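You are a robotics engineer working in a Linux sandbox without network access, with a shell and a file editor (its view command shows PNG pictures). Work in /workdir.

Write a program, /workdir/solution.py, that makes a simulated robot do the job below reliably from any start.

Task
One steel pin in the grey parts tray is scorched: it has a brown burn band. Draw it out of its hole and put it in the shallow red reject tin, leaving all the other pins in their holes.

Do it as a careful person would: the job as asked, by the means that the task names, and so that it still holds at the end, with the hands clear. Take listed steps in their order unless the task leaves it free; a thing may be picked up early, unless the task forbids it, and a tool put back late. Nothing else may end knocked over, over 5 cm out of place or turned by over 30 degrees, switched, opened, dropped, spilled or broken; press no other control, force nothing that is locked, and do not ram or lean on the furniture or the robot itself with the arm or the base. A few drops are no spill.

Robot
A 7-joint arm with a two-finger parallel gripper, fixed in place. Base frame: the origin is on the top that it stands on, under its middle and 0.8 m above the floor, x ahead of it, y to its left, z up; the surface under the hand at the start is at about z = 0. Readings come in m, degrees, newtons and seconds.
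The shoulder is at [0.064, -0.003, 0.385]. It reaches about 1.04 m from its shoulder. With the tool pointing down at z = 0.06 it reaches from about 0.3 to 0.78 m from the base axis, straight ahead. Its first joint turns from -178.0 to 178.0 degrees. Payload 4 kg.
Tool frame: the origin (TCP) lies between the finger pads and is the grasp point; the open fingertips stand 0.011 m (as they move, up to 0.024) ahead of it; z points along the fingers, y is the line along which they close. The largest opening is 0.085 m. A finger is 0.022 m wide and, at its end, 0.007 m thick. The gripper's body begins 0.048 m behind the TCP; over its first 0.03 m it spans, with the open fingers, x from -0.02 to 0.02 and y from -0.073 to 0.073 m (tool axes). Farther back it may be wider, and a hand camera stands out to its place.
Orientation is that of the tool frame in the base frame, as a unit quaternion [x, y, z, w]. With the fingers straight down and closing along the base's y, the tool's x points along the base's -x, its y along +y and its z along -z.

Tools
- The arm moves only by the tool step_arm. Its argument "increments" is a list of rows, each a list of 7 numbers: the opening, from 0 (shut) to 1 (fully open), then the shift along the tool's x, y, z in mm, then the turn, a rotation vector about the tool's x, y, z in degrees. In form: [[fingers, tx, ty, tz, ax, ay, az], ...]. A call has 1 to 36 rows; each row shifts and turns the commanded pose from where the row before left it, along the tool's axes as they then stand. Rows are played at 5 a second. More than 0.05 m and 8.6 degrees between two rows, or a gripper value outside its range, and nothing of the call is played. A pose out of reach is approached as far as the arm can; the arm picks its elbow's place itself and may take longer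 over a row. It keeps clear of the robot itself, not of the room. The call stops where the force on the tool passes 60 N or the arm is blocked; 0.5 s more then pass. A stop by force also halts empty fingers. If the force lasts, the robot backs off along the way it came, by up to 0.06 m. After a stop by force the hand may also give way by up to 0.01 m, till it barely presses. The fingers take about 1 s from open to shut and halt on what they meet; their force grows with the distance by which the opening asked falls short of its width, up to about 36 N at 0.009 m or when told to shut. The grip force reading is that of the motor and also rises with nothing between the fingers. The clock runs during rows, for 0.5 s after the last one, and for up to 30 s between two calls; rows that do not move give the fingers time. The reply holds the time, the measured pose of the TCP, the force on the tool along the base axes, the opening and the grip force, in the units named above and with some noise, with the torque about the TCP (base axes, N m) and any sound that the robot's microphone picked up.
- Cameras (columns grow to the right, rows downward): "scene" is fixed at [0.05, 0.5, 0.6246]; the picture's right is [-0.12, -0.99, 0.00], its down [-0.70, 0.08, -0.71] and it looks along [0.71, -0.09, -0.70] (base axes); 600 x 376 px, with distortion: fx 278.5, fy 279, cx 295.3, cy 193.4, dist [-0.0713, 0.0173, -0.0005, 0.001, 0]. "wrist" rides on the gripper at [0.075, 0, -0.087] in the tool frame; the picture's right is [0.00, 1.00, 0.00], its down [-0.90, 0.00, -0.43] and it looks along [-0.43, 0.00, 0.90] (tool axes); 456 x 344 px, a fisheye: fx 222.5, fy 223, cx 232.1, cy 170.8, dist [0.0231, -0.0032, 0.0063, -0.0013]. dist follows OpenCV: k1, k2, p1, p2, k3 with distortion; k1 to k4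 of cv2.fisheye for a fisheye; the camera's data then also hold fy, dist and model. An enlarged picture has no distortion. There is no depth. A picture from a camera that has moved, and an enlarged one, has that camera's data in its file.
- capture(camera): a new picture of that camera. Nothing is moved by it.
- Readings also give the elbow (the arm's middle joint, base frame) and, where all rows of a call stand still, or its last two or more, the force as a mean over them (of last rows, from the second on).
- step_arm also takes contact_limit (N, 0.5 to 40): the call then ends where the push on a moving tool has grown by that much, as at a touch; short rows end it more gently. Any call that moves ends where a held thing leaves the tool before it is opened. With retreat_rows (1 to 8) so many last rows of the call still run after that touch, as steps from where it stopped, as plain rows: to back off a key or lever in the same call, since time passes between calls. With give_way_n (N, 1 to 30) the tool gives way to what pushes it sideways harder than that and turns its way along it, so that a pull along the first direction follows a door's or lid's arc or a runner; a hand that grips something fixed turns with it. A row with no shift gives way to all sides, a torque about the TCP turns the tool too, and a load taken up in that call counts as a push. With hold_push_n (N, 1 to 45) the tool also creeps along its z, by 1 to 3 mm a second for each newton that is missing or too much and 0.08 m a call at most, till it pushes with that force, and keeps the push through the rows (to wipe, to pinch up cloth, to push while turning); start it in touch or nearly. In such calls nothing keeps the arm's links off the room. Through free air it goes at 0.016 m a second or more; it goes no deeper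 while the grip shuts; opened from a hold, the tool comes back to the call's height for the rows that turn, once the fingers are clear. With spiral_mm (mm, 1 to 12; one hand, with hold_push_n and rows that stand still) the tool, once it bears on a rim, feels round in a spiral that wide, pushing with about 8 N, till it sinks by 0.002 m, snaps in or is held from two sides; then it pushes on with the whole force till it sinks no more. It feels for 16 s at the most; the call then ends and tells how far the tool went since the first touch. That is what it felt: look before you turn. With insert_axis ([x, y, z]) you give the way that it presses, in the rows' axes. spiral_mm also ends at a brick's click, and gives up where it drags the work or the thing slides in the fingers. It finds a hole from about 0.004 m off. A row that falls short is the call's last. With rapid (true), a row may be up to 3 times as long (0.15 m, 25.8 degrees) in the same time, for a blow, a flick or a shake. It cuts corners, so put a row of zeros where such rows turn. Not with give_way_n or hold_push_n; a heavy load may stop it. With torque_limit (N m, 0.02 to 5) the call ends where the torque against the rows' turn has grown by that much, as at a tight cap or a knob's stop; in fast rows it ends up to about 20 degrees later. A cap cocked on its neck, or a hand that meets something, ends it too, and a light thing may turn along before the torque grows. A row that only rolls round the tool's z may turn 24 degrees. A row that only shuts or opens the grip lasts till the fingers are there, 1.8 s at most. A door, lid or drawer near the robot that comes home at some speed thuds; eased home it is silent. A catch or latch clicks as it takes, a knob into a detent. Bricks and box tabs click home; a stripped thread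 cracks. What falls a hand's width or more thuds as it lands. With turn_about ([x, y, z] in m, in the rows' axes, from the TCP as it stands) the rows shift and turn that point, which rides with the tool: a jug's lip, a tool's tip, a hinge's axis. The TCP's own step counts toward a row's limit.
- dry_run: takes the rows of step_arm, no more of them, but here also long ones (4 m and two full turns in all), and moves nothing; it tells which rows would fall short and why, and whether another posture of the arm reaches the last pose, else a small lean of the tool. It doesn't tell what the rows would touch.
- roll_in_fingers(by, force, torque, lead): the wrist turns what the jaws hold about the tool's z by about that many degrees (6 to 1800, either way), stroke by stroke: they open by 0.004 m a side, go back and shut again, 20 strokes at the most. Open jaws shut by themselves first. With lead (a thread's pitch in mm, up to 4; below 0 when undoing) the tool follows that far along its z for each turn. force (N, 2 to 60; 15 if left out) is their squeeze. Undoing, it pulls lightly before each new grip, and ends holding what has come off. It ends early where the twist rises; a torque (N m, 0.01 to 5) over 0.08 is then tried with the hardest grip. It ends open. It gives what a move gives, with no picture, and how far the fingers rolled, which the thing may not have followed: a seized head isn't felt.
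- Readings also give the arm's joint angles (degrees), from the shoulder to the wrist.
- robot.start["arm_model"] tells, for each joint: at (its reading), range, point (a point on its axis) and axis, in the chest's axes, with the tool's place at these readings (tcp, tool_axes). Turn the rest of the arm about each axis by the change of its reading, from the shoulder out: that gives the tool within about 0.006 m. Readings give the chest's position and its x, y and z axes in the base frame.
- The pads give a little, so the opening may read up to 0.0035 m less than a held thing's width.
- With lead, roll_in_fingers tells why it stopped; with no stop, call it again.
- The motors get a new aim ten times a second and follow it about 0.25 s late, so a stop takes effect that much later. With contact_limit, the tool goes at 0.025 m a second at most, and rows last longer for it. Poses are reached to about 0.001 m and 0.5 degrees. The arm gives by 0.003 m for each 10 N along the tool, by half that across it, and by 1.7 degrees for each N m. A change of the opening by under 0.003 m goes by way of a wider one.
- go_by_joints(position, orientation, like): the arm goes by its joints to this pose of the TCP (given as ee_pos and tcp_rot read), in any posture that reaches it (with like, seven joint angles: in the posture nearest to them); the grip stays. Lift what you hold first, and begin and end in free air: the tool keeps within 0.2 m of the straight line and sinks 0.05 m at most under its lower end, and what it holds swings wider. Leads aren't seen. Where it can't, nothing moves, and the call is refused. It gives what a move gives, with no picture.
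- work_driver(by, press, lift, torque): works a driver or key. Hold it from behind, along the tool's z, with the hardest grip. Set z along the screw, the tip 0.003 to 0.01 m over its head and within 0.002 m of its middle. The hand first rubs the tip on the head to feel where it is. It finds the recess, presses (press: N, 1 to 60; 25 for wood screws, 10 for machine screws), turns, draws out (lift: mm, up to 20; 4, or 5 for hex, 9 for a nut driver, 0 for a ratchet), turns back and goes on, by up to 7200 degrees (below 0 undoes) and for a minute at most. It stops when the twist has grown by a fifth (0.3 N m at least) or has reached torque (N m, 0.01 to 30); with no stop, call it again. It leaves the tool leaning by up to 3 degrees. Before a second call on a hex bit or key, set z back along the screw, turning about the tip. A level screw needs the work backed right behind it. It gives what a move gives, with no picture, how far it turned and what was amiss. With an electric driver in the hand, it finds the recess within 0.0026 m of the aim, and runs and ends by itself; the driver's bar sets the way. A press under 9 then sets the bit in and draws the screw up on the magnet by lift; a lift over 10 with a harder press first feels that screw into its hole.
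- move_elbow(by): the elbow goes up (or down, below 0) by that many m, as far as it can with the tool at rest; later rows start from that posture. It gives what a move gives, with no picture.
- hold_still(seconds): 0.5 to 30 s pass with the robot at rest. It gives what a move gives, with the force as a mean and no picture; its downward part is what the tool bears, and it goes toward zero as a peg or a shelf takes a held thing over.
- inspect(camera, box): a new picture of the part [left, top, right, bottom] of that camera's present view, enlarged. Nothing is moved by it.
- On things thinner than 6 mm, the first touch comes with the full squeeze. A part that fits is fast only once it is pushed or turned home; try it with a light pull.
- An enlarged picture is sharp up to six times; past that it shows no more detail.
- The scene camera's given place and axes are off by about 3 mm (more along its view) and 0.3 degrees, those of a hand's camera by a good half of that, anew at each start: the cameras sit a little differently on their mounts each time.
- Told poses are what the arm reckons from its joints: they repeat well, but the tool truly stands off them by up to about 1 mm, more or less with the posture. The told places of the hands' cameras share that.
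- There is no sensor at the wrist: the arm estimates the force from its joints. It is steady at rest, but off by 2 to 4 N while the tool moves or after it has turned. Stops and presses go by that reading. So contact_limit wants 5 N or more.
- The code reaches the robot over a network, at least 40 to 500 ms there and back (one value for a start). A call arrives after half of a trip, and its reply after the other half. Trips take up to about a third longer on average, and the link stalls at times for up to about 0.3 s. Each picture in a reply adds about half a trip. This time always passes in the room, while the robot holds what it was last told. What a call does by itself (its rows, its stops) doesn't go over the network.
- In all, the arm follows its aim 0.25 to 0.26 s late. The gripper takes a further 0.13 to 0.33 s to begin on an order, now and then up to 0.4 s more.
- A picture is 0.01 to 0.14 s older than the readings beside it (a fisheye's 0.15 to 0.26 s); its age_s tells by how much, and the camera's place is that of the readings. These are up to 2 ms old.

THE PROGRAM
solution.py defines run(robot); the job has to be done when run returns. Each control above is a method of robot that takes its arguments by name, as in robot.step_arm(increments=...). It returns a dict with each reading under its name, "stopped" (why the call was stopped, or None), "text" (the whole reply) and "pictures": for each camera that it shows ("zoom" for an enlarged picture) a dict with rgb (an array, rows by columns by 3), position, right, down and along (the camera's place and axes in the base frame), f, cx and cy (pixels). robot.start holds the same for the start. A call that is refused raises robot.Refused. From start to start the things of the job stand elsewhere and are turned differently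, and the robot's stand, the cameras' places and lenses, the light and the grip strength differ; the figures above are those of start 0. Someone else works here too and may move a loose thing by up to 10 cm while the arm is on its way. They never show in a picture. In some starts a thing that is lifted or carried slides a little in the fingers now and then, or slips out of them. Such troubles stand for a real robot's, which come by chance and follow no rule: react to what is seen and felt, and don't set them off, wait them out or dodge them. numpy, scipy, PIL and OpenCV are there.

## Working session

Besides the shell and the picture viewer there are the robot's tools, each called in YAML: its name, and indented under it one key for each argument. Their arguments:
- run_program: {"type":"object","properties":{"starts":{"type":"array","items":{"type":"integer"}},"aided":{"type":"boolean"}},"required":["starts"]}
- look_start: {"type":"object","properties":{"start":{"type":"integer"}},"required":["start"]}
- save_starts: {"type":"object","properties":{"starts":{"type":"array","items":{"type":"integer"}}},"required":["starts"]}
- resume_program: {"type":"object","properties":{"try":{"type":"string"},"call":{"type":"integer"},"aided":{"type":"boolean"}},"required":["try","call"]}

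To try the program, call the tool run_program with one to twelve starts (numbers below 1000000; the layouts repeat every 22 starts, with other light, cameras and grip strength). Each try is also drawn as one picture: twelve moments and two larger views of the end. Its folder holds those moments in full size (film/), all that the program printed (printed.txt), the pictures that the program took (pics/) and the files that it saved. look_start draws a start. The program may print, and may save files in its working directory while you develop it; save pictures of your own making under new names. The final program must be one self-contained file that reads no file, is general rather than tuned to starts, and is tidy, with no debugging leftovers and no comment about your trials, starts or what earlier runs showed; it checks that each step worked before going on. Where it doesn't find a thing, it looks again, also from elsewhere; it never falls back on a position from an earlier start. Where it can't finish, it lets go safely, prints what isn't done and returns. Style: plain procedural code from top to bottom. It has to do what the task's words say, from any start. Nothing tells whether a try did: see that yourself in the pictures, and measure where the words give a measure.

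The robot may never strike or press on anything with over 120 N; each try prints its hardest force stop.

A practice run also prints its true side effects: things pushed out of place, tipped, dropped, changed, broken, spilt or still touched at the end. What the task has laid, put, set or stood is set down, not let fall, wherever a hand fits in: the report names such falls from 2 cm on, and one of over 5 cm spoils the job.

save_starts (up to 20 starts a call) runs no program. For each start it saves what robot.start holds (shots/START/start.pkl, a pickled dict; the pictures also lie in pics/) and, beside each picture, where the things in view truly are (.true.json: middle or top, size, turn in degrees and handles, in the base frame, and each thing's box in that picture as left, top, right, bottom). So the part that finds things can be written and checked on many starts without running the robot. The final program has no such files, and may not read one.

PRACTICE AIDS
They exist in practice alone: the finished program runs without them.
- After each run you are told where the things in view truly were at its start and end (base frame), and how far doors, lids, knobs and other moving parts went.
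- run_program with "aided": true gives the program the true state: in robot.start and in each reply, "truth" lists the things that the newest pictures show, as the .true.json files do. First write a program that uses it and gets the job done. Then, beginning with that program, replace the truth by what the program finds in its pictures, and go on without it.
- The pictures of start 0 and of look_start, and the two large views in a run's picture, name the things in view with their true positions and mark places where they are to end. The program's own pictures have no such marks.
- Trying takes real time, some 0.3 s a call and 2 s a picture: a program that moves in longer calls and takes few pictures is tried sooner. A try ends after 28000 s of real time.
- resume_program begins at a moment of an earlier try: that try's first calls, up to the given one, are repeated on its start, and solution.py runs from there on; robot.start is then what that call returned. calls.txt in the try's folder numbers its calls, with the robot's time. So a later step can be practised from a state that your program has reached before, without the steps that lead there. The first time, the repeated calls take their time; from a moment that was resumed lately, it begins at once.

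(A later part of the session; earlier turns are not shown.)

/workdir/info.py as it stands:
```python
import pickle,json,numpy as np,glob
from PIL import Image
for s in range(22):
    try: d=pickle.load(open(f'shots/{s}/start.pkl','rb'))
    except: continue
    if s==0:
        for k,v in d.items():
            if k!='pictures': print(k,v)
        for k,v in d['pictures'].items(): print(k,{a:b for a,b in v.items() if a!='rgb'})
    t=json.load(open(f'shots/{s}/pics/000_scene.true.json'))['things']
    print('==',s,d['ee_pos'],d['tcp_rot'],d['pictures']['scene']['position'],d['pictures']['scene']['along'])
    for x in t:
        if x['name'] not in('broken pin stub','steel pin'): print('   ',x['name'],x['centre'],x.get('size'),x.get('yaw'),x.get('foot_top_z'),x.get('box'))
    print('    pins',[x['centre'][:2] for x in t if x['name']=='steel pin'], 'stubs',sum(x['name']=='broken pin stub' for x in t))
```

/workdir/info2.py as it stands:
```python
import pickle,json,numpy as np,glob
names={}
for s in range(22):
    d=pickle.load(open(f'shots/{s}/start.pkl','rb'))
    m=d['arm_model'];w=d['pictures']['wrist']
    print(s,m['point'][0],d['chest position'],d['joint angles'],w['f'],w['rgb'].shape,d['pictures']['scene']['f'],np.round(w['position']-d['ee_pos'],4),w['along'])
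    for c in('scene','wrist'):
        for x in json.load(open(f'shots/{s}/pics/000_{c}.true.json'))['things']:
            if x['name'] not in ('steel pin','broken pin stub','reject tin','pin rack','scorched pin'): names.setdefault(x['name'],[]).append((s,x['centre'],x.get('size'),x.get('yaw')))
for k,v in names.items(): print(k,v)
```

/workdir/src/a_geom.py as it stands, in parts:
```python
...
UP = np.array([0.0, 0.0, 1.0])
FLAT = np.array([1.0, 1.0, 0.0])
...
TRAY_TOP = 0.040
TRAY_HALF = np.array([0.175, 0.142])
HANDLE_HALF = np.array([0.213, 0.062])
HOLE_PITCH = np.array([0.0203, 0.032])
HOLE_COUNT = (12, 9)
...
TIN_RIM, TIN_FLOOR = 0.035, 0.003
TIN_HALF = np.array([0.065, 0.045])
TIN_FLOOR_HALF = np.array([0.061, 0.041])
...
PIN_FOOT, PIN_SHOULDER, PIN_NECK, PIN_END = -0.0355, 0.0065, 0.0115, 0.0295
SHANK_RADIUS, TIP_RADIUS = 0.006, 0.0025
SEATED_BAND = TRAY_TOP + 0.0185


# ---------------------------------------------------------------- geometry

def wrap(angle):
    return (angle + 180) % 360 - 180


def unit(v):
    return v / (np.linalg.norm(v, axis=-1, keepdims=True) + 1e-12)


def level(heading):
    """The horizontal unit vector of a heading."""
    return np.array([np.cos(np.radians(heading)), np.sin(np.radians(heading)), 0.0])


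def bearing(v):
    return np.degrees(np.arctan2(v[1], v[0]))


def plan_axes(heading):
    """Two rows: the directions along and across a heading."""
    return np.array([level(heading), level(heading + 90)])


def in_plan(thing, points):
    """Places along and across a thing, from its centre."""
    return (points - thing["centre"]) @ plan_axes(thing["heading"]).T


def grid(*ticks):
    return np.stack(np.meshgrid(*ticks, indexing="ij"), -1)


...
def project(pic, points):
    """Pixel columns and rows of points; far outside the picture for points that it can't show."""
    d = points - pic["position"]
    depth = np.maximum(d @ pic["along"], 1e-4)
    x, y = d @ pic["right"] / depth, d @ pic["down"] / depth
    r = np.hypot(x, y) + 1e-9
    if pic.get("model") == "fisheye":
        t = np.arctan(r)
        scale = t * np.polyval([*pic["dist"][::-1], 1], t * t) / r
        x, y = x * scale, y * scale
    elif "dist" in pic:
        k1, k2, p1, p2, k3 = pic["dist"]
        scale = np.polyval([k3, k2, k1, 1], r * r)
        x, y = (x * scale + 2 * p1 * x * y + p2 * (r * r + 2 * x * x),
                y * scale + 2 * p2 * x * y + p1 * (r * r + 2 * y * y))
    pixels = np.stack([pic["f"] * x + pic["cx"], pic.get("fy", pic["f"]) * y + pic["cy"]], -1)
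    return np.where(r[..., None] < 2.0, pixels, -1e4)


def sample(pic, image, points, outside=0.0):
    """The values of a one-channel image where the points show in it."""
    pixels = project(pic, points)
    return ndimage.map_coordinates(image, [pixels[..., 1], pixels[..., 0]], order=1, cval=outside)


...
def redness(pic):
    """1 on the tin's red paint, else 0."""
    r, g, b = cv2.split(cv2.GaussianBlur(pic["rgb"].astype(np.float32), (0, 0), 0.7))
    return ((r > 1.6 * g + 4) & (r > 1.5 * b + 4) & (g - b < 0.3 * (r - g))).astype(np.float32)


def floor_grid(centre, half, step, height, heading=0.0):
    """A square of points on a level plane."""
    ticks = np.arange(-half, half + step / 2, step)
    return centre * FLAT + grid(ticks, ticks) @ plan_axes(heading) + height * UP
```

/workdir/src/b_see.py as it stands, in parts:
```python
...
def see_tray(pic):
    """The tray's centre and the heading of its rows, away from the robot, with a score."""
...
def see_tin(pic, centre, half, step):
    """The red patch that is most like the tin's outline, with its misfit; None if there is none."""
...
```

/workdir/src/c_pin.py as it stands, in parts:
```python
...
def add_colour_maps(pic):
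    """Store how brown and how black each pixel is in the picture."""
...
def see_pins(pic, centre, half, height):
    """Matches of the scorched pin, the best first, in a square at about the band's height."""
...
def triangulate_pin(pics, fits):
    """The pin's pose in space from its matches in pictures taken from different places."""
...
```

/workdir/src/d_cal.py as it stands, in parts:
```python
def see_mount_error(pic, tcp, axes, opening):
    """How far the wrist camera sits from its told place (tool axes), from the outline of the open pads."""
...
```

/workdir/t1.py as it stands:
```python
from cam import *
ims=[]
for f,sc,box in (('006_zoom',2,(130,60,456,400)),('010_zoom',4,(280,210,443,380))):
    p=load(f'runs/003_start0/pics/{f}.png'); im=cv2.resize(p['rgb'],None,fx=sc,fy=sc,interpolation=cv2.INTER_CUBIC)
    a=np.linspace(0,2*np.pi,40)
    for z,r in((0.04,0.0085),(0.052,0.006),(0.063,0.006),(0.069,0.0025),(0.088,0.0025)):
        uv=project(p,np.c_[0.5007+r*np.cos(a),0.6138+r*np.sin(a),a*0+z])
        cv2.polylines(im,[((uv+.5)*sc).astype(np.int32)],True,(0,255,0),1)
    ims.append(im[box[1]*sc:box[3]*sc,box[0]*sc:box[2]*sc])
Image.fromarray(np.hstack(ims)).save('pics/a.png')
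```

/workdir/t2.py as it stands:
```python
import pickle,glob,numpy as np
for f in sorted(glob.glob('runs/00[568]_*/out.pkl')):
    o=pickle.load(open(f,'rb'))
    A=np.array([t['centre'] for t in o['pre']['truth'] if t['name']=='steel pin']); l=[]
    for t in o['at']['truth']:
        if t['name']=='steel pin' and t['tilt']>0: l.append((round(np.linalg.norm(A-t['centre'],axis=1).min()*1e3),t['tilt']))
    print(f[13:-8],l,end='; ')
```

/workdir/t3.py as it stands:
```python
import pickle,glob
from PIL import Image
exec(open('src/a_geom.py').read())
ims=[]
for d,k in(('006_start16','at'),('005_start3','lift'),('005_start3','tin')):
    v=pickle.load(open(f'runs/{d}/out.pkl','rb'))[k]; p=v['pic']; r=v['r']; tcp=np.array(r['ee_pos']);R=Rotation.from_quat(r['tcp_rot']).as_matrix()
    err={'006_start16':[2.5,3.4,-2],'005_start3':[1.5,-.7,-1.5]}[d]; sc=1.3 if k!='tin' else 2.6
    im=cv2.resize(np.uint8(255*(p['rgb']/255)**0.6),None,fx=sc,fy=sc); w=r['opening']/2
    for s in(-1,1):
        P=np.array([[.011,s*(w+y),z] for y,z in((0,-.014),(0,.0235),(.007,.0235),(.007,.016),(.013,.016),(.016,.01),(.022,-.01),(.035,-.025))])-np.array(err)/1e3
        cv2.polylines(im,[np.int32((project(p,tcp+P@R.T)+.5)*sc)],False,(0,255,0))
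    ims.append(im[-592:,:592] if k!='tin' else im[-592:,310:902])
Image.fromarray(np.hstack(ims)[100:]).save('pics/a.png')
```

```bash
cd /workdir && mkdir -p old && mv t1.py t2.py t3.py info.py info2.py mont.py old/ && cp -r src old/src0 && python - <<'E'
s=open('src/a_geom.py').read()
s=s.replace('''SEATED_BAND = TRAY_TOP + 0.0185
''','''SEATED_BAND = TRAY_TOP + 0.0185

# The arm, and the hand in the tool's axes.
SHOULDER = np.array([0.064, -0.003, 0.385])
WRIST_REACH, HAND_LENGTH, ROLL_LIMIT = 0.715, 0.31, 150
WIDE, NARROW = 0.085, 0.021
OPEN_TIPS, SHUT_TIPS, PAD_POINT, FINGER_HALF = 0.011, 0.024, 0.018, 0.011
CAMERA = np.array([0.075, 0.0, -0.087])
''')
s=s.replace('''    """The horizontal unit vector of a heading."""
    return np.array([np.cos(np.radians(heading)), np.sin(np.radians(heading)), 0.0])


def bearing(v):
    return np.degrees(np.arctan2(v[1], v[0]))
''','''    """The horizontal unit vector of a heading."""
    angle = np.radians(heading)
    return np.stack([np.cos(angle), np.sin(angle), 0 * angle], -1)


def downward(heading, tilt):
    """The unit vector that leans from straight down toward a heading."""
    return level(heading) * np.sin(np.radians(tilt)) - UP * np.cos(np.radians(tilt))


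def bearing(v):
    return np.degrees(np.arctan2(v[..., 1], v[..., 0]))


def angle_between(a, b):
    return np.degrees(np.arccos(np.clip((unit(a) * unit(b)).sum(-1), -1, 1)))
''')
open('src/a_geom.py','w').write(s)
E
cat > src/e_plan.py <<'E'
# ---------------------------------------------------------------- poses of the hand

def hand_axes(heading, pointing):
    """The tool's axes, as columns: fingers down and closing across a heading, then swung to point as given."""
    across, halfway = level(heading + 90), unit(pointing - UP)
    y = across - 2 * halfway * (halfway * across).sum(-1, keepdims=True)
    return np.stack([np.cross(y, pointing), y, pointing], -1)


def heading_of(axes):
    return np.degrees(np.arctan2(-axes[..., 0, 1] - axes[..., 1, 0], axes[..., 1, 1] - axes[..., 0, 0]))


def roll_of(tcp, axes):
    """About what the last joint reads at a pose."""
    return wrap(heading_of(axes) + 180 - bearing(tcp - SHOULDER))


def hand_turns(job, step, banks=(0,)):
    """Orientations to choose from: all headings, leaning fore and aft, and banking sideways."""
    headings = job["tray"]["heading"] + np.arange(0, 360, step)
    angles = grid(headings, 180 - np.linspace(-35, 35, 9), banks).reshape(-1, 3)
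    return Rotation.from_euler("ZYX", angles, degrees=True).as_matrix()


def strain(job, tcp, axes):
    """0 for poses within reach that keep the arm in the open sector between tray and tin; 1 is too much."""
    arm = tcp - HAND_LENGTH * axes[..., 2] - SHOULDER
    tray, tin = (unit((job[name]["centre"] - SHOULDER) * FLAT) for name in ("tray", "tin"))
    outside = angle_between(arm * FLAT, tray + tin) - angle_between(tray, tin) / 2 - 5
    return (np.maximum(np.linalg.norm(arm, axis=-1) - WRIST_REACH, 0) / 0.012 + np.maximum(outside, 0) / 8
            + np.maximum(np.abs(roll_of(tcp, axes)) - ROLL_LIMIT, 0) / 10)


def hand_outline(opening):
    """Points on the hand, in the tool's axes: pads, their backs, knuckles, body and camera."""
    pad, tips = opening / 2, np.interp(opening, [0.03, WIDE], [SHUT_TIPS, OPEN_TIPS])
    width = np.linspace(-FINGER_HALF, FINGER_HALF, 6)
    parts = [grid(width, [pad, pad + 0.007], tips - np.arange(0, 0.04, 0.007)),
             grid(width, [pad + 0.014], tips - np.arange(0.009, 0.05, 0.007)),
             grid([-0.02, 0, 0.02], pad + np.linspace(0.005, 0.03, 5), [-0.025]),
             grid([-0.02, 0, 0.02], np.linspace(0, 0.073, 10), [-0.048]),
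             grid([-0.04, 0.04, 0.07, 0.095], np.linspace(0, 0.03, 5), [-0.08])]
    half = np.vstack([part.reshape(-1, 3) for part in parts])
    return np.vstack([half, half * [1, -1, 1]])


def pin_outline(band, axis):
    """Points round the shank and the tip's end of a pin that the pads hold, in the tool's axes."""
    ring = level(np.arange(0, 360, 45)) @ [np.cross(axis, [0, 1, 0]), [0, 1, 0], axis] * SHANK_RADIUS
    shank = band + np.linspace(PIN_FOOT, PIN_SHOULDER, 4)[:, None, None] * axis + ring
    return np.vstack([*shank, band + PIN_END * axis])


def placed(points, tcp, axes):
    """Points of the tool in the base frame, for one pose or an array of them."""
    return tcp[..., None, :] + points @ np.swapaxes(axes, -1, -2)


def ground_height(job, points, margin):
    """The height of the bench, tray or tin under points, with the things widened by a margin."""
    tray, tin = (np.abs(in_plan(job[name], points)) for name in ("tray", "tin"))
    return np.select([(tray < TRAY_HALF + margin).all(-1) | (tray < HANDLE_HALF + margin).all(-1),
                      (tin < TIN_FLOOR_HALF - margin).all(-1), (tin < TIN_HALF + margin).all(-1)],
                     [TRAY_TOP, TIN_FLOOR, TIN_RIM], 0.0)


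def nearest_hole(tray, points):
    middle = (np.array(HOLE_COUNT) - 1) / 2
    index = np.clip(np.round(in_plan(tray, points) / HOLE_PITCH + middle), 0, 2 * middle)
    return tray["centre"] + (index - middle) * HOLE_PITCH @ plan_axes(tray["heading"])


def pins_height(job, points, margin):
    """The height of the other pins under points; every hole but the scorched pin's counts as filled."""
    holes = nearest_hole(job["tray"], points)
    distance = np.linalg.norm(points * FLAT - holes, axis=-1) - margin
    if job["hole"] is not None:
        distance[np.linalg.norm(holes - job["hole"], axis=-1) < 0.01] = np.inf
    return np.select([distance < TIP_RADIUS, distance < SHANK_RADIUS],
                     [SEATED_BAND + PIN_END, SEATED_BAND + PIN_NECK], 0.0)


def plan_grip(job, pin):
    """The pose in which the pads cover most of the shank and meet nothing else; None if there is none."""
    turns = hand_turns(job, 4, banks=(-16, -8, 0, 8, 16))
    turns = turns[np.abs(turns[..., 1] @ pin["axis"]) < 0.2]
    outline = hand_outline(NARROW)
    shank = pin["band"] + np.arange(PIN_FOOT, PIN_SHOULDER, 0.001)[:, None] * pin["axis"]
    best, best_cost = None, np.inf
    for along in (-0.012, -0.004, -0.020, 0.004, -0.030):
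        tcps = pin["band"] + along * pin["axis"] - PAD_POINT * turns[..., 2] - 0.005 * UP
        points = placed(outline, tcps, turns)
        tcps[:, 2] += np.maximum((ground_height(job, points, 0.003) + 0.002 - points[..., 2]).max(-1), 0)
        points = placed(outline, tcps, turns)
        crowding = sum((pins_height(job, points, margin) > points[..., 2]).mean(-1) for margin in (0, 0.003))
        x, _, z = np.moveaxis((shank - tcps[:, None]) @ turns, -1, 0)
        covered = 0.001 * np.clip(np.minimum(FINGER_HALF - np.abs(x), SHUT_TIPS - z) / 0.004, 0, 1).sum(-1)
        effort = strain(job, tcps, turns)
        skew, endways = (np.abs(turns[..., k] @ pin["axis"]) for k in (1, 2))
        cost = (effort + 10 * crowding + 2 * skew + endways ** 2 + 0.1 * turns[:, 2, 0]
                + 10 * abs(along + 0.012) - np.minimum(covered / 0.012, 1))
        cost[(covered < 0.003) | (effort > 1)] = np.inf
        if cost.min() < best_cost:
            best, best_cost = (tcps[cost.argmin()], turns[cost.argmin()]), cost.min()
    return best


def plan_release(job, pic):
    """The pose in which the held pin rests lowest on a free part of the tin's floor."""
    tin, (band, axis), half, step = job["tin"], held_pin(job), 0.12, 0.001
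    floor = floor_grid(tin["centre"], half, step, TIN_FLOOR + SHANK_RADIUS, tin["heading"])
    inside = (TIN_FLOOR_HALF - np.abs(in_plan(tin, floor))).min(-1)
    scrap = np.float32((sample(pic, redness(pic), floor) < 0.5) & (inside > 0))
    clutter = cv2.GaussianBlur(ndimage.maximum_filter(scrap, 7), (0, 0), 3) + np.maximum(1 - inside / 0.01, 0)
    spots = floor[::5, ::5][inside[::5, ::5] > 0.012]
    outline = np.vstack([hand_outline(NARROW), pin_outline(band, axis)])
    fingertips = outline[outline[:, 2] == SHUT_TIPS]
    turns = hand_turns(job, 10)
    best, best_cost = None, np.inf
    for axes in turns[strain(job, tin["centre"] + TIN_RIM * UP, turns) < 1]:
        length = PIN_END - PIN_FOOT
        lying = grid(np.linspace(-0.5, 0.5, 12) * length, [-0.004, 0.004]) @ plan_axes(bearing(axes @ axis))
        tcps = spots + lying[0].mean(0) - axes @ (band + PIN_FOOT * axis)
        points = placed(outline, tcps, axes)
        tcps[:, 2] += (ground_height(job, points, 0.005) - points[..., 2]).max(-1)
        cost = strain(job, tcps, axes) + (tcps + axes @ band)[:, 2] / 0.03
        for footprint in (spots[:, None] + lying.reshape(-1, 3), placed(fingertips, tcps, axes)):
            cells = np.moveaxis(in_plan(tin, footprint) + half, -1, 0) / step
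            met = ndimage.map_coordinates(clutter, cells, order=1, mode="nearest")
            cost += met.mean(-1) + 0.3 * met.max(-1)
        if cost.min() < best_cost:
            best, best_cost = (tcps[cost.argmin()], axes), cost.min()
    if best is None:
        raise RuntimeError("the reject tin is out of reach")
    return best


E
cat > src/f_move.py <<'E'
# ---------------------------------------------------------------- moving and looking

def pose(job):
    return np.array(job["now"]["ee_pos"]), Rotation.from_quat(job["now"]["tcp_rot"]).as_matrix()


def holds_shank(job):
    return 0.008 < job["now"]["opening"] < 0.0145


def held_pin(job):
    """The held pin's band and axis in the tool's axes; it hangs lower if the pads have slid onto its tip."""
    band, axis = job["held"]
    return (band if holds_shank(job) else band - PIN_END * axis), axis


def play(job, steps, **limits):
    """Play steps at the present grip, and note where a held pin is or was lost. True if nothing stopped them."""
    rows = [[float(v) for v in (job["grip"] / WIDE, *step)] for step in steps]
    for first in range(0, len(rows), 36):
        job["now"] = job["robot"].step_arm(increments=rows[first:first + 36], **limits)
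        if job["held"]:
            job["pin_near"] = pose(job)[0] * FLAT
            if job["now"]["opening"] < 0.001:
                job["held"] = None
        if job["now"]["stopped"]:
            return False
    return True


def set_grip(job, opening):
    if opening != job["grip"]:
        job["grip"], job["held"] = opening, None
        play(job, np.zeros((3, 6)))


def way_to(job, tcp, axes, step):
    """Poses on a line from the present one, rolling the way round that the last joint allows."""
    here, turned = pose(job)
    joint = job["now"]["joint angles"][6]
    turn = (roll_of(tcp, axes) - joint - wrap(roll_of(here, turned) - joint)
            + wrap(bearing(tcp - SHOULDER) - bearing(here - SHOULDER)))
    swing = angle_between(turned[:, 2], axes[:, 2])
    count = int(max(np.linalg.norm(tcp - here) / step, (abs(turn) + 1.2 * swing) / 8)) + 1
    t = np.linspace(0, 1, count + 1)
    pointing = unit(turned[:, 2] + np.outer(t, axes[:, 2] - turned[:, 2]))
    return here + np.outer(t, tcp - here), hand_axes(heading_of(turned) + t * turn, pointing)


def move(job, tcp, axes, step=0.025, **limits):
    """Go straight to a pose. True if the hand got there."""
    places, turns = way_to(job, tcp, axes, step)
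    back = np.swapaxes(turns[:-1], 1, 2)
    shifts = (back @ np.diff(places, axis=0)[..., None])[..., 0]
    rolls = Rotation.from_matrix(back @ turns[1:]).as_rotvec(degrees=True)
    return play(job, np.hstack([1000 * shifts, rolls]), **limits) and np.linalg.norm(pose(job)[0] - tcp) < 0.004


def creep(job, tcp, axes, limit=8):
    """Go slowly, and stop at a touch. True if the hand got there."""
    return move(job, tcp, axes, 0.004, contact_limit=limit)


def travel(job, tcp, axes):
    """Go to a pose, or above it, keeping the hand and a held pin over the tray, its pins and the tin."""
    outline, carrying = hand_outline(job["now"]["opening"]), job["held"] is not None
    if carrying:
        band, axis = held_pin(job)
        outline = np.vstack([outline, pin_outline(band - 0.01 * axis, axis)])
    places, turns = way_to(job, tcp, axes, 0.004)
    points = placed(outline, places, turns)
    lowest = places[:, 2] + (np.maximum(pins_height(job, points, 0.005), TRAY_TOP) + 0.008 - points[..., 2]).max(-1)
    for k, height in ((0, lowest.max()), (-1, lowest.max()), (-1, lowest[-1])):
        target = places[k] + max(height - places[k, 2], 0) * UP
        here, turned = pose(job)
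        if np.linalg.norm(target - here) < 0.002 and np.abs(turns[k] - turned).max() < 0.02:
            continue
        move(job, target, turns[k], 0.015 if carrying else 0.025)
        if carrying and not job["held"]:
            return
        if job["now"]["stopped"]:
            raise RuntimeError(f"the arm was stopped on its way ({job['now']['stopped']})")


def aim_camera(job, target, sights, distance, turns=None):
    """Bring the wrist camera to see a place past the fingers, as nearly along one of the sights as it can."""
    turns = hand_turns(job, 10) if turns is None else turns
    middle = np.array([-0.24, 0, 1])
    rays = unit(middle + grid([-0.1, 0, 0.15], np.linspace(-0.45, 0.45, 7), [0]).reshape(-1, 3))
    lines = rays @ np.swapaxes(turns, 1, 2)
    tcps = target - distance * lines - (turns @ CAMERA)[:, None]
    here, turned = pose(job)
    cost = (np.min([angle_between(lines, sight) for sight in sights], 0)
            + (1.2 if len(turns) > 1 else 0.2) * angle_between(rays, middle)
            + 60 * strain(job, tcps, turns[:, None])
            + 0.08 * np.abs(roll_of(tcps, turns[:, None]) - roll_of(here, turned)))
    turn, ray = np.unravel_index(cost.argmin(), cost.shape)
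    travel(job, tcps[turn, ray], turns[turn])


def take_picture(job, camera, box=None):
    """A new picture, enlarged if a box is given, with the wrist camera's place corrected."""
    if box is None:
        pic = dict(job["robot"].capture(camera=camera)["pictures"][camera])
    else:
        pic = dict(job["robot"].inspect(camera=camera, box=box)["pictures"]["zoom"])
    if camera == "wrist":
        pic["position"] = pic["position"] + pose(job)[1] @ job["mount"]
    return add_colour_maps(pic)


def close_up(job, target, half):
    """An enlarged wrist picture of a place."""
    first = job["robot"].start
    lens, (tcp, axes) = first["pictures"]["wrist"], pose(job)
    # The camera rides with the tool, so its first picture tells where any point of the tool's frame shows.
    point = first["ee_pos"] + Rotation.from_quat(first["tcp_rot"]).apply((target - tcp) @ axes)
    size = np.array(lens["rgb"].shape[1::-1])
    reach = min(half * lens["f"] / np.linalg.norm(point - lens["position"]), size.min() / 2)
    middle = np.clip(project(lens, point), reach, size - reach)
    return take_picture(job, "wrist", [int(v) for v in (*(middle - reach), *(middle + reach))])


E
cat > src/g_run.py <<'E'
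# ---------------------------------------------------------------- the steps of the job

def survey(job):
    """Find the tray and the tin roughly; turn the hand and look again until both are seen."""
    pics = job["robot"].start["pictures"].values()
    for roll in (None, 130, 45, -45, -130):
        if roll is not None:
            place = pose(job)[0] if job["tin"] is None else 0.8 * job["tin"]["centre"] + 0.3 * UP
            move(job, place, hand_axes(bearing(place - SHOULDER) + roll - 180, -UP))
            pics = [take_picture(job, camera) for camera in ("scene", "wrist")]
        tray = max((see_tray(pic) for pic in pics), key=lambda fit: fit["score"])
        if tray["score"] > 0.18:
            job["tray"] = tray
        for pic in pics:
            tin = see_tin(pic, 0 * UP, 1.0, 0.002)
            if tin and tin["misfit"] < 0.01:
                job["tin"] = tin
        if job["tray"] and job["tin"]:
            return
    raise RuntimeError("the reject tin wasn't found" if job["tray"] else "the parts tray wasn't found")


def measure_tray(job):
    """Look at the tray from its near side until two looks agree on it."""
    for distance in (0.28, 0.30, 0.34, 0.26):
        tray = job["tray"]
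        job["pin_near"] = tray["centre"] - 0.07 * level(tray["heading"])
        aim_camera(job, job["pin_near"] + TRAY_TOP * UP, [downward(tray["heading"], 40)], distance)
        seen = see_tray(take_picture(job, "wrist"))
        if seen["score"] > 0.2:
            job["tray"] = seen
            if np.linalg.norm(seen["centre"] - tray["centre"]) < 0.045:
                return
    raise RuntimeError("the parts tray couldn't be measured")


def find_tin(job):
    """Measure where the tin stands now, from above it. Gives that picture."""
    for distance in (0.22, 0.22, 0.28, 0.34, 0.22):
        centre = job["tin"]["centre"]
        heading = bearing(centre - job["tray"]["centre"])
        turns = hand_turns(job, 10)
        aim_camera(job, centre + TIN_RIM * UP + 0.02 * -level(heading), [downward(heading, 22)], distance, turns[turns[:, 2, 0] > 0])
        pic = take_picture(job, "wrist")
        tin = see_tin(pic, centre, 0.3, 0.001)
        if tin and tin["misfit"] < 0.007:
            job["tin"] = tin
            if np.linalg.norm(tin["centre"] - centre) < 0.03:
                return pic
        else:
            fits = [fit for fit in (tin, see_tin(take_picture(job, "scene"), centre, 0.3, 0.002)) if fit]
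            job["tin"] = min(fits, key=lambda fit: fit["misfit"], default=job["tin"])
    raise RuntimeError("the reject tin couldn't be measured")


def measure_pin(job, guess):
    """Confirm a likely match in two close-ups from different places. Gives the pin's pose, or None."""
    first = close_up(job, guess["band"], 0.05)
    fit = see_pins(first, guess["band"], 0.02, guess["band"][2])[0]
    if fit["score"] < 0.35:
        return None
    sight = unit(fit["band"] - first["position"])
    side = unit(np.cross(fit["axis"], sight))
    aim_camera(job, fit["band"], [sight + 0.42 * side, sight - 0.42 * side], 0.18, pose(job)[1][None])
    second = close_up(job, fit["band"], 0.055)
    other = see_pins(second, fit["band"], 0.04, fit["band"][2])[0]
    pin = triangulate_pin([first, second], [fit, other])
    apart = angle_between(pin["band"] - first["position"], pin["band"] - second["position"])
    return pin if pin["score"] > 0.38 and apart > 8 else None


def find_pin(job):
    """Search for the scorched pin, first where it is likely to be, then over the tray and the tin."""
    set_grip(job, WIDE)
    tray = job["tray"]
    edge = tray["centre"] - TRAY_HALF[0] * level(tray["heading"])
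    for spot in (job["pin_near"], edge, job["tin"]["centre"], tray["centre"]):
        height = ground_height(job, spot, 0) + 0.015
        for turn, tilt in ((0, 40), (180, 20), (-70, 30)):
            aim_camera(job, spot + height * UP, [downward(tray["heading"] + turn, tilt)], 0.26)
            for guess in see_pins(take_picture(job, "wrist"), spot, 0.25, height):
                pin = measure_pin(job, guess) if guess["score"] > 0.25 else None
                if pin:
                    job["pin_near"] = pin["band"] * FLAT
                    return pin
    raise RuntimeError("the scorched pin wasn't found")


def lies_in_tin(job, pin):
    shank = pin["band"] + np.outer([PIN_FOOT, PIN_SHOULDER], pin["axis"])
    return (np.abs(in_plan(job["tin"], shank)) < TIN_HALF).all() and (shank[:, 2] < TIN_RIM).all()


def stands_in_hole(job, pin):
    offset = pin["band"] - nearest_hole(job["tray"], pin["band"]) - SEATED_BAND * UP
    return np.linalg.norm(offset[:2]) < 0.015 and abs(offset[2]) < 0.009 and angle_between(pin["axis"], UP) < 15


def pick_pin(job, pin):
    """Grip the pin's shank and lift it straight up. True if the hand then holds it."""
    seated = stands_in_hole(job, pin)
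    if seated:
        job["hole"], pin["axis"] = pin["band"] * FLAT, UP
        job["tray"]["centre"] = job["tray"]["centre"] + job["hole"] - nearest_hole(job["tray"], job["hole"])
    grip = plan_grip(job, pin)
    if grip is None:
        raise RuntimeError("the fingers don't fit round the scorched pin")
    tcp, axes = grip
    set_grip(job, NARROW)
    before = tcp - 0.04 * axes[:, 2]
    travel(job, before, axes)

    pic = close_up(job, pin["band"], 0.042)
    fit = see_pins(pic, pin["band"], 0.015, pin["band"][2])[0]
    sight = unit(fit["band"] - pic["position"])
    shift = pic["position"] + sight * ((pin["band"] - pic["position"]) @ sight) - pin["band"]
    if fit["score"] < 0.3 or np.linalg.norm(shift) > 0.007:
        return False
    shift = axes[:, 1] * (shift @ axes[:, 1])
    tcp, before = tcp + shift, before + shift
    creep(job, before, axes)
    if not creep(job, tcp, axes):
        touched = pose(job)[0]
        if np.linalg.norm(touched - tcp) > 0.004:
            move(job, before, axes, 0.008)
            return False
        tcp = touched + 0.002 * UP
        move(job, tcp, axes)

    set_grip(job, 0)
    if holds_shank(job):
        in_pads = np.array([1, 0, 1])
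        job["held"] = (pin["band"] - tcp) @ axes * in_pads, unit(pin["axis"] @ axes * in_pads)
        if creep(job, tcp + 0.035 * UP, axes, 15) and holds_shank(job):
            if seated:
                travel(job, pose(job)[0] - 0.06 * level(job["tray"]["heading"]), axes)
            return job["held"] is not None
        if job["held"]:
            creep(job, tcp, axes, 6)
    set_grip(job, NARROW)
    move(job, pose(job)[0] - 0.04 * axes[:, 2], axes, 0.008)
    return False


def tin_in_place(job):
    """Whether the red that shows round the hand still keeps within the tin's outline."""
    pic, points = take_picture(job, "wrist"), floor_grid(job["tin"]["centre"], 0.16, 0.002, TIN_RIM)
    red = sample(pic, redness(pic), points) > 0.5
    inside = (np.abs(in_plan(job["tin"], points)) < TIN_HALF + 0.005).all(-1)
    return red[inside].mean() > 0.2 and red[~inside].sum() < 0.05 * red.sum()


def lay_pin(job):
    """Carry the pin over the tin, lower it until it touches, and let go. Ends early if it is lost."""
    for _ in range(4):
        pic = find_tin(job)
        if not job["held"]:
            return
        tcp, axes = plan_release(job, pic)
        travel(job, tcp, axes)
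        if not job["held"]:
            return
        if tin_in_place(job):
            creep(job, tcp - 0.002 * UP, axes, 6)
            let_go(job)
            return
    raise RuntimeError("the reject tin doesn't stay in one place")


def let_go(job):
    tcp, axes = pose(job)
    move(job, tcp + 0.001 * UP, axes)
    set_grip(job, NARROW)
    move(job, tcp + 0.06 * UP, axes, 0.008)


def run(robot):
    job = {"robot": robot, "now": robot.start, "grip": WIDE, "mount": np.zeros(3),
           "tray": None, "tin": None, "hole": None, "held": None, "pin_near": None}
    try:
        tcp, axes = pose(job)
        job["mount"] = see_mount_error(close_up(job, tcp, 0.055), tcp, axes, WIDE)[0] * [0, 1, 0]
        survey(job)
        measure_tray(job)
        pin = find_pin(job)
        for _ in range(8):
            if pick_pin(job, pin):
                lay_pin(job)
            set_grip(job, WIDE)
            find_tin(job)
            pin = find_pin(job)
            if lies_in_tin(job, pin):
                print("Done: the scorched pin lies in the reject tin.")
                break
        else:
            raise RuntimeError("the scorched pin couldn't be held")
    except (RuntimeError, robot.Refused) as trouble:
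        print(f"Not done: the scorched pin isn't known to be in the reject tin, as {trouble}.")
    tcp, axes = pose(job)
    move(job, tcp * FLAT + max(tcp[2], 0.16) * UP, axes)
E
cat > dev.py <<'E'


# ---- development hooks
import pickle as _pk, time as _tm
_OUT={}
def _log(*a): print(*a,file=open('log.txt','a'))
def _fmt(v):
    if isinstance(v,dict):
        if 'rgb' in v: return '<pic>'
        if 'robot' in v: return ''
        return '{'+' '.join(f'{k}={_fmt(x)}' for k,x in v.items())+'}'
    if isinstance(v,np.ndarray):
        if v.shape==(3,3): return f'R(h{heading_of(v):.0f} lean{-np.degrees(np.arcsin(v[2,0])):.0f} bank{np.degrees(np.arcsin(v[2,1])):.0f})'
        return str(np.round(v,4).tolist()) if v.size<7 else f'<{v.shape}>'
    if isinstance(v,(list,tuple)): return '('+', '.join(_fmt(x) for x in v)+')'
    if isinstance(v,(float,np.floating)): return f'{v:.4f}'
    return str(v)
def _wrap(name,args=False):
    f=globals()[name]
    def g(*a,**k):
        if args: _log('>',name,_fmt(a))
        r=f(*a,**k); _log('<',name,_fmt(r)); return r
    globals()[name]=g
for _n in 'see_tray see_tin see_pins triangulate_pin see_mount_error plan_grip plan_release tin_in_place lies_in_tin stands_in_hole see_slide'.split():
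    if _n in globals(): _wrap(_n)
for _n in 'find_pin find_tin pick_pin lay_pin travel'.split():
    if _n in globals(): _wrap(_n,True)
class _Proxy:
    def __init__(s,r): s.r=r; s.start=r.start; s.Refused=r.Refused; s.last=r.start; s.n=0
    def __getattr__(s,name):
        def call(**k):
            r=getattr(s.r,name)(**k); s.n+=1
            if name in('capture','inspect'):
                key=f'{s.n:02d}'; T=r.get('truth',[])
                _OUT[key]=dict(pic=list(r['pictures'].values())[0],truth=T,r={k:v for k,v in s.last.items() if k!='pictures'})
                _log(f'  #{s.n}',name,k,[(t['name'][:3],t['centre'],t['yaw'],t['tilt']) for t in T if t['name'] in('scorched pin','reject tin')])
            else:
                s.last=r; known=('clock','ee_pos','tcp_rot','ft_force','wrist_torque','opening','gripper_force','joint','elbow','chest','stopped','mean')
                _log(f'  #{s.n} t={r["clock"]} rows={len(k.get("increments",[]))} lim={k.get("contact_limit")}',r['ee_pos'],_fmt(Rotation.from_quat(r['tcp_rot']).as_matrix()),'j',np.round(r['joint angles']).astype(int).tolist(),'F',r['ft_force'],'op',r['opening'],r['gripper_force'],'STOP '+r['stopped'] if r['stopped'] else '',[l for l in r['text'].split('\n') if not l.startswith(known)] or '')
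            return r
        return call
_run=run
def run(robot):
    for c,p in robot.start['pictures'].items(): _OUT[c]=dict(pic=p,truth=robot.start.get('truth',[]),r={k:v for k,v in robot.start.items() if k!='pictures'})
    t=_tm.process_time()
    try: _run(_Proxy(robot))
    finally: _pk.dump(_OUT,open('out.pkl','wb')); _log('cpu',_tm.process_time()-t)
E
cat > build.sh <<'E'
#!/bin/bash
cd /workdir; cat src/*.py > solution.py; [ "$1" = dev ] && cat dev.py >> solution.py; [ -n "$2" ] && cat $2 >> solution.py; python -c "import solution"; wc -l solution.py
E
chmod +x build.sh; ./build.sh dev
cat > tplan.py <<'E'
import glob,time,pickle
exec(''.join(open(f).read() for f in sorted(glob.glob('src/*.py'))))
def show(g): 
    if g is None: return None
    v=g[1]; return g[0].round(4),f'R(h{heading_of(v):.0f} lean{-np.degrees(np.arcsin(v[2,0])):.0f} bank{np.degrees(np.arcsin(v[2,1])):.0f}) roll {roll_of(*g):.0f}'
for P,h,tin in (([.501,.614,.0585],1,[.314,.505,0]),([.451,.614,.0585],1,[.14,.69,0]),([.614,-.551,.0585],-89,[.6,-.3,0])):
    P=np.array(P); job=dict(tray=dict(centre=P*FLAT+0.1117*level(h)-0.064*level(h+90),heading=h),tin=dict(centre=np.array(tin),heading=20),hole=P*FLAT)
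    t=time.time(); print(show(plan_grip(job,dict(band=P,axis=UP))),time.time()-t)
    for a in (0,45,90,135):
        print('  margin',a,show(plan_grip(job,dict(band=P*FLAT-0.035*level(h)+0.046*UP+0.012*level(h+a),axis=level(h+a)))), 'floor',show(plan_grip(job,dict(band=P*FLAT-0.12*level(h)+0.006*UP,axis=level(h+a)))))
E
python tplan.py
```

```text
821 solution.py
(array([0.4907, 0.6145, 0.068 ]), 'R(h-3 lean35 bank0) roll 122') 1.708369493484497
  margin 0 (array([0.4633, 0.6133, 0.0674]), 'R(h1 lean9 bank0) roll 124') floor (array([0.369 , 0.6117, 0.026 ]), 'R(h1 lean0 bank0) roll 117')
  margin 45 (array([0.4641, 0.6115, 0.0674]), 'R(h-135 lean-9 bank0) roll -12') floor (array([0.3671, 0.5975, 0.026 ]), 'R(h-135 lean0 bank0) roll -18')
  margin 90 (array([0.466 , 0.6107, 0.0674]), 'R(h89 lean9 bank0) roll -148') floor None
  margin 135 (array([0.4643, 0.6116, 0.0682]), 'R(h-43 lean0 bank8) roll 80') floor (array([0.3781, 0.6147, 0.026 ]), 'R(h-43 lean0 bank0) roll 74')
(array([0.4407, 0.6145, 0.068 ]), 'R(h-3 lean35 bank0) roll 118') 2.0631885528564453
  margin 0 (array([0.416 , 0.6134, 0.066 ]), 'R(h1 lean0 bank0) roll 121') floor (array([0.319 , 0.6117, 0.026 ]), 'R(h1 lean0 bank0) roll 114')
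  margin 45 (array([0.416 , 0.6134, 0.066 ]), 'R(h-135 lean0 bank0) roll -15') floor (array([0.3171, 0.5975, 0.026 ]), 'R(h-135 lean0 bank0) roll -22')
  margin 90 (array([0.416 , 0.6134, 0.066 ]), 'R(h-91 lean0 bank-0) roll 29') floor None
  margin 135 (array([0.416 , 0.6134, 0.066 ]), 'R(h137 lean0 bank0) roll -103') floor (array([0.3281, 0.6147, 0.026 ]), 'R(h-43 lean0 bank0) roll 70')
(array([ 0.6131, -0.5407,  0.068 ]), 'R(h-85 lean35 bank0) roll 139') 1.1840877532958984
  margin 0 (array([ 0.6132, -0.5053,  0.0674]), 'R(h-89 lean9 bank0) roll 133') floor (array([ 0.6117, -0.419 ,  0.026 ]), 'R(h-89 lean0 bank0) roll 128')
  margin 45 (array([ 0.6115, -0.5141,  0.0674]), 'R(h135 lean-9 bank0) roll -2') floor (array([ 0.5975, -0.4171,  0.026 ]), 'R(h135 lean0 bank0) roll -7')
  margin 90 (array([ 0.6107, -0.516 ,  0.0674]), 'R(h-1 lean9 bank0) roll -138') floor None
  margin 135 (array([ 0.6116, -0.5143,  0.0682]), 'R(h47 lean0 bank-8) roll -90') floor (array([ 0.6147, -0.4281,  0.026 ]), 'R(h-133 lean0 bank0) roll 85')
```

```bash
cd /workdir && python - <<'E'
s=open('src/e_plan.py').read()
s=s.replace('''        cost = (effort + 10 * crowding + 2 * skew + endways ** 2 + 0.1 * turns[:, 2, 0]
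''','''        off_rows = np.abs(turns[..., 1] @ level(job["tray"]["heading"]))
        cost = (effort + 10 * crowding + 2 * skew + endways ** 2 + 0.1 * turns[:, 2, 0] + 0.5 * off_rows
''')
s=s.replace("for margin in (0, 0.003))","for margin in (-0.002, 0.001))")
open('src/e_plan.py','w').write(s)
E
python tplan.py | grep -v margin; ./build.sh dev
```

```text
(array([0.4907, 0.6138, 0.068 ]), 'R(h1 lean35 bank0) roll 126') 1.9942739009857178
(array([0.4407, 0.6138, 0.068 ]), 'R(h1 lean35 bank0) roll 122') 2.0412371158599854
(array([ 0.6138, -0.5407,  0.068 ]), 'R(h-89 lean35 bank0) roll 135') 2.280799388885498
822 solution.py
```

run_program:
  starts: [100,111,122]
  aided: true

```text
start 100: the program ran to its end; ended at 77 s after 39 calls; force stops 0; side effects: none; picture: runs/009_start100/film.png
truly, at the start (base frame, m): scorched pin middle [0.614, -0.551, 0.056], turned -33.0 degrees; reject tin middle [0.592, -0.323, 0.018], turned 29.0 degrees; broken pin stub middle [0.601, -0.31, 0.01], turned 35.0 degrees; broken pin stub middle [0.63, -0.314, 0.01], turned 20.0 degrees; broken pin stub middle [0.553, -0.333, 0.01], turned 43.0 degrees; broken pin stub middle [0.58, -0.338, 0.01], turned 9.0 degrees; loader power cable middle [0.996, -0.04, 0.271]; sensor lead middle [1.014, -0.085, 0.371]; pin rack middle [0.315, -0.28, 0.013], turned -90.0 degrees
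truly, at the end (base frame, m): scorched pin middle [0.59, -0.336, 0.015], turned -106.0 degrees; reject tin middle [0.592, -0.323, 0.018], turned 29.0 degrees; broken pin stub middle [0.569, -0.337, 0.01], turned -4.0 degrees; broken pin stub middle [0.553, -0.333, 0.01], turned 43.0 degrees; broken pin stub middle [0.601, -0.31, 0.01], turned 35.0 degrees; broken pin stub middle [0.63, -0.314, 0.01], turned 20.0 degrees; steel pin middle [0.646, -0.55, 0.056], turned -43.0 degrees; steel pin middle [0.614, -0.571, 0.056], turned 4.0 degrees; steel pin middle [0.678, -0.55, 0.056], turned -53.0 degrees; steel pin middle [0.646, -0.571, 0.056], turned -6.0 degrees; steel pin middle [0.615, -0.591, 0.056], turned 41.0 degrees; steel pin middle [0.678, -0.57, 0.056], turned -16.0 degrees; steel pin middle [0.647, -0.591, 0.056], turned 31.0 degrees; steel pin middle [0.678, -0.59, 0.056], turned 21.0 degrees; steel pin middle [0.615, -0.612, 0.056], turned 78.0 degrees; steel pin middle [0.647, -0.611, 0.056], turned 68.0 degrees
Done: the scorched pin lies in the reject tin.

start 111: the program ran to its end; ended at 94 s after 40 calls; force stops 0; side effects: none; picture: runs/009_start111/film.png
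truly, at the start (base frame, m): scorched pin middle [0.614, -0.551, 0.056], turned -33.0 degrees; reject tin middle [0.607, -0.304, 0.018], turned -67.0 degrees; broken pin stub middle [0.601, -0.265, 0.01], turned -53.0 degrees; broken pin stub middle [0.593, -0.29, 0.01], turned -87.0 degrees; broken pin stub middle [0.619, -0.315, 0.01], turned -61.0 degrees; broken pin stub middle [0.612, -0.343, 0.01], turned -76.0 degrees; pin rack middle [0.315, -0.28, 0.013], turned -90.0 degrees
truly, at the end (base frame, m): scorched pin middle [0.626, -0.327, 0.01], turned 106.0 degrees; reject tin middle [0.608, -0.304, 0.018], turned -66.0 degrees; broken pin stub middle [0.613, -0.344, 0.01], turned -76.0 degrees; broken pin stub middle [0.614, -0.306, 0.01], turned -55.0 degrees; broken pin stub middle [0.593, -0.29, 0.01], turned -86.0 degrees; broken pin stub middle [0.601, -0.265, 0.01], turned -52.0 degrees; steel pin middle [0.646, -0.55, 0.056], turned -43.0 degrees; steel pin middle [0.678, -0.55, 0.056], turned -53.0 degrees; steel pin middle [0.614, -0.571, 0.056], turned 5.0 degrees; steel pin middle [0.646, -0.571, 0.056], turned -6.0 degrees; steel pin middle [0.678, -0.57, 0.056], turned -16.0 degrees; steel pin middle [0.615, -0.592, 0.056], turned 41.0 degrees; steel pin middle [0.646, -0.591, 0.056], turned 31.0 degrees; steel pin middle [0.678, -0.59, 0.056], turned 21.0 degrees; steel pin middle [0.615, -0.612, 0.056], turned 78.0 degrees; steel pin middle [0.647, -0.611, 0.056], turned 68.0 degrees
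Done: the scorched pin lies in the reject tin.

start 122: the program ran to its end; ended at 120 s after 51 calls; force stops 0; side effects: none; picture: runs/009_start122/film.png
truly, at the start (base frame, m): scorched pin middle [0.614, -0.551, 0.056], turned -33.0 degrees; reject tin middle [0.592, -0.323, 0.018], turned 29.0 degrees; broken pin stub middle [0.553, -0.333, 0.01], turned 43.0 degrees; pin rack middle [0.315, -0.28, 0.013], turned -90.0 degrees; broken pin stub middle [0.58, -0.338, 0.01], turned 9.0 degrees; broken pin stub middle [0.601, -0.31, 0.01], turned 35.0 degrees; broken pin stub middle [0.63, -0.314, 0.01], turned 20.0 degrees; steel pin middle [0.614, -0.571, 0.056], turned 4.0 degrees
truly, at the end (base frame, m): scorched pin middle [0.598, -0.325, 0.01], turned -129.0 degrees; reject tin middle [0.592, -0.323, 0.018], turned 29.0 degrees; broken pin stub middle [0.553, -0.333, 0.01], turned 43.0 degrees; broken pin stub middle [0.58, -0.338, 0.01], turned 9.0 degrees; broken pin stub middle [0.603, -0.31, 0.01], turned 35.0 degrees; broken pin stub middle [0.63, -0.314, 0.01], turned 20.0 degrees; steel pin middle [0.646, -0.55, 0.056], turned -43.0 degrees; steel pin middle [0.614, -0.571, 0.056], turned 4.0 degrees; steel pin middle [0.678, -0.55, 0.056], turned -53.0 degrees; steel pin middle [0.646, -0.571, 0.056], turned -6.0 degrees; steel pin middle [0.615, -0.591, 0.056], turned 41.0 degrees; steel pin middle [0.678, -0.57, 0.056], turned -16.0 degrees; steel pin middle [0.647, -0.591, 0.056], turned 31.0 degrees; steel pin middle [0.615, -0.612, 0.056], turned 78.0 degrees; steel pin middle [0.678, -0.59, 0.056], turned 21.0 degrees; steel pin middle [0.647, -0.611, 0.056], turned 68.0 degrees
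Done: the scorched pin lies in the reject tin.
```

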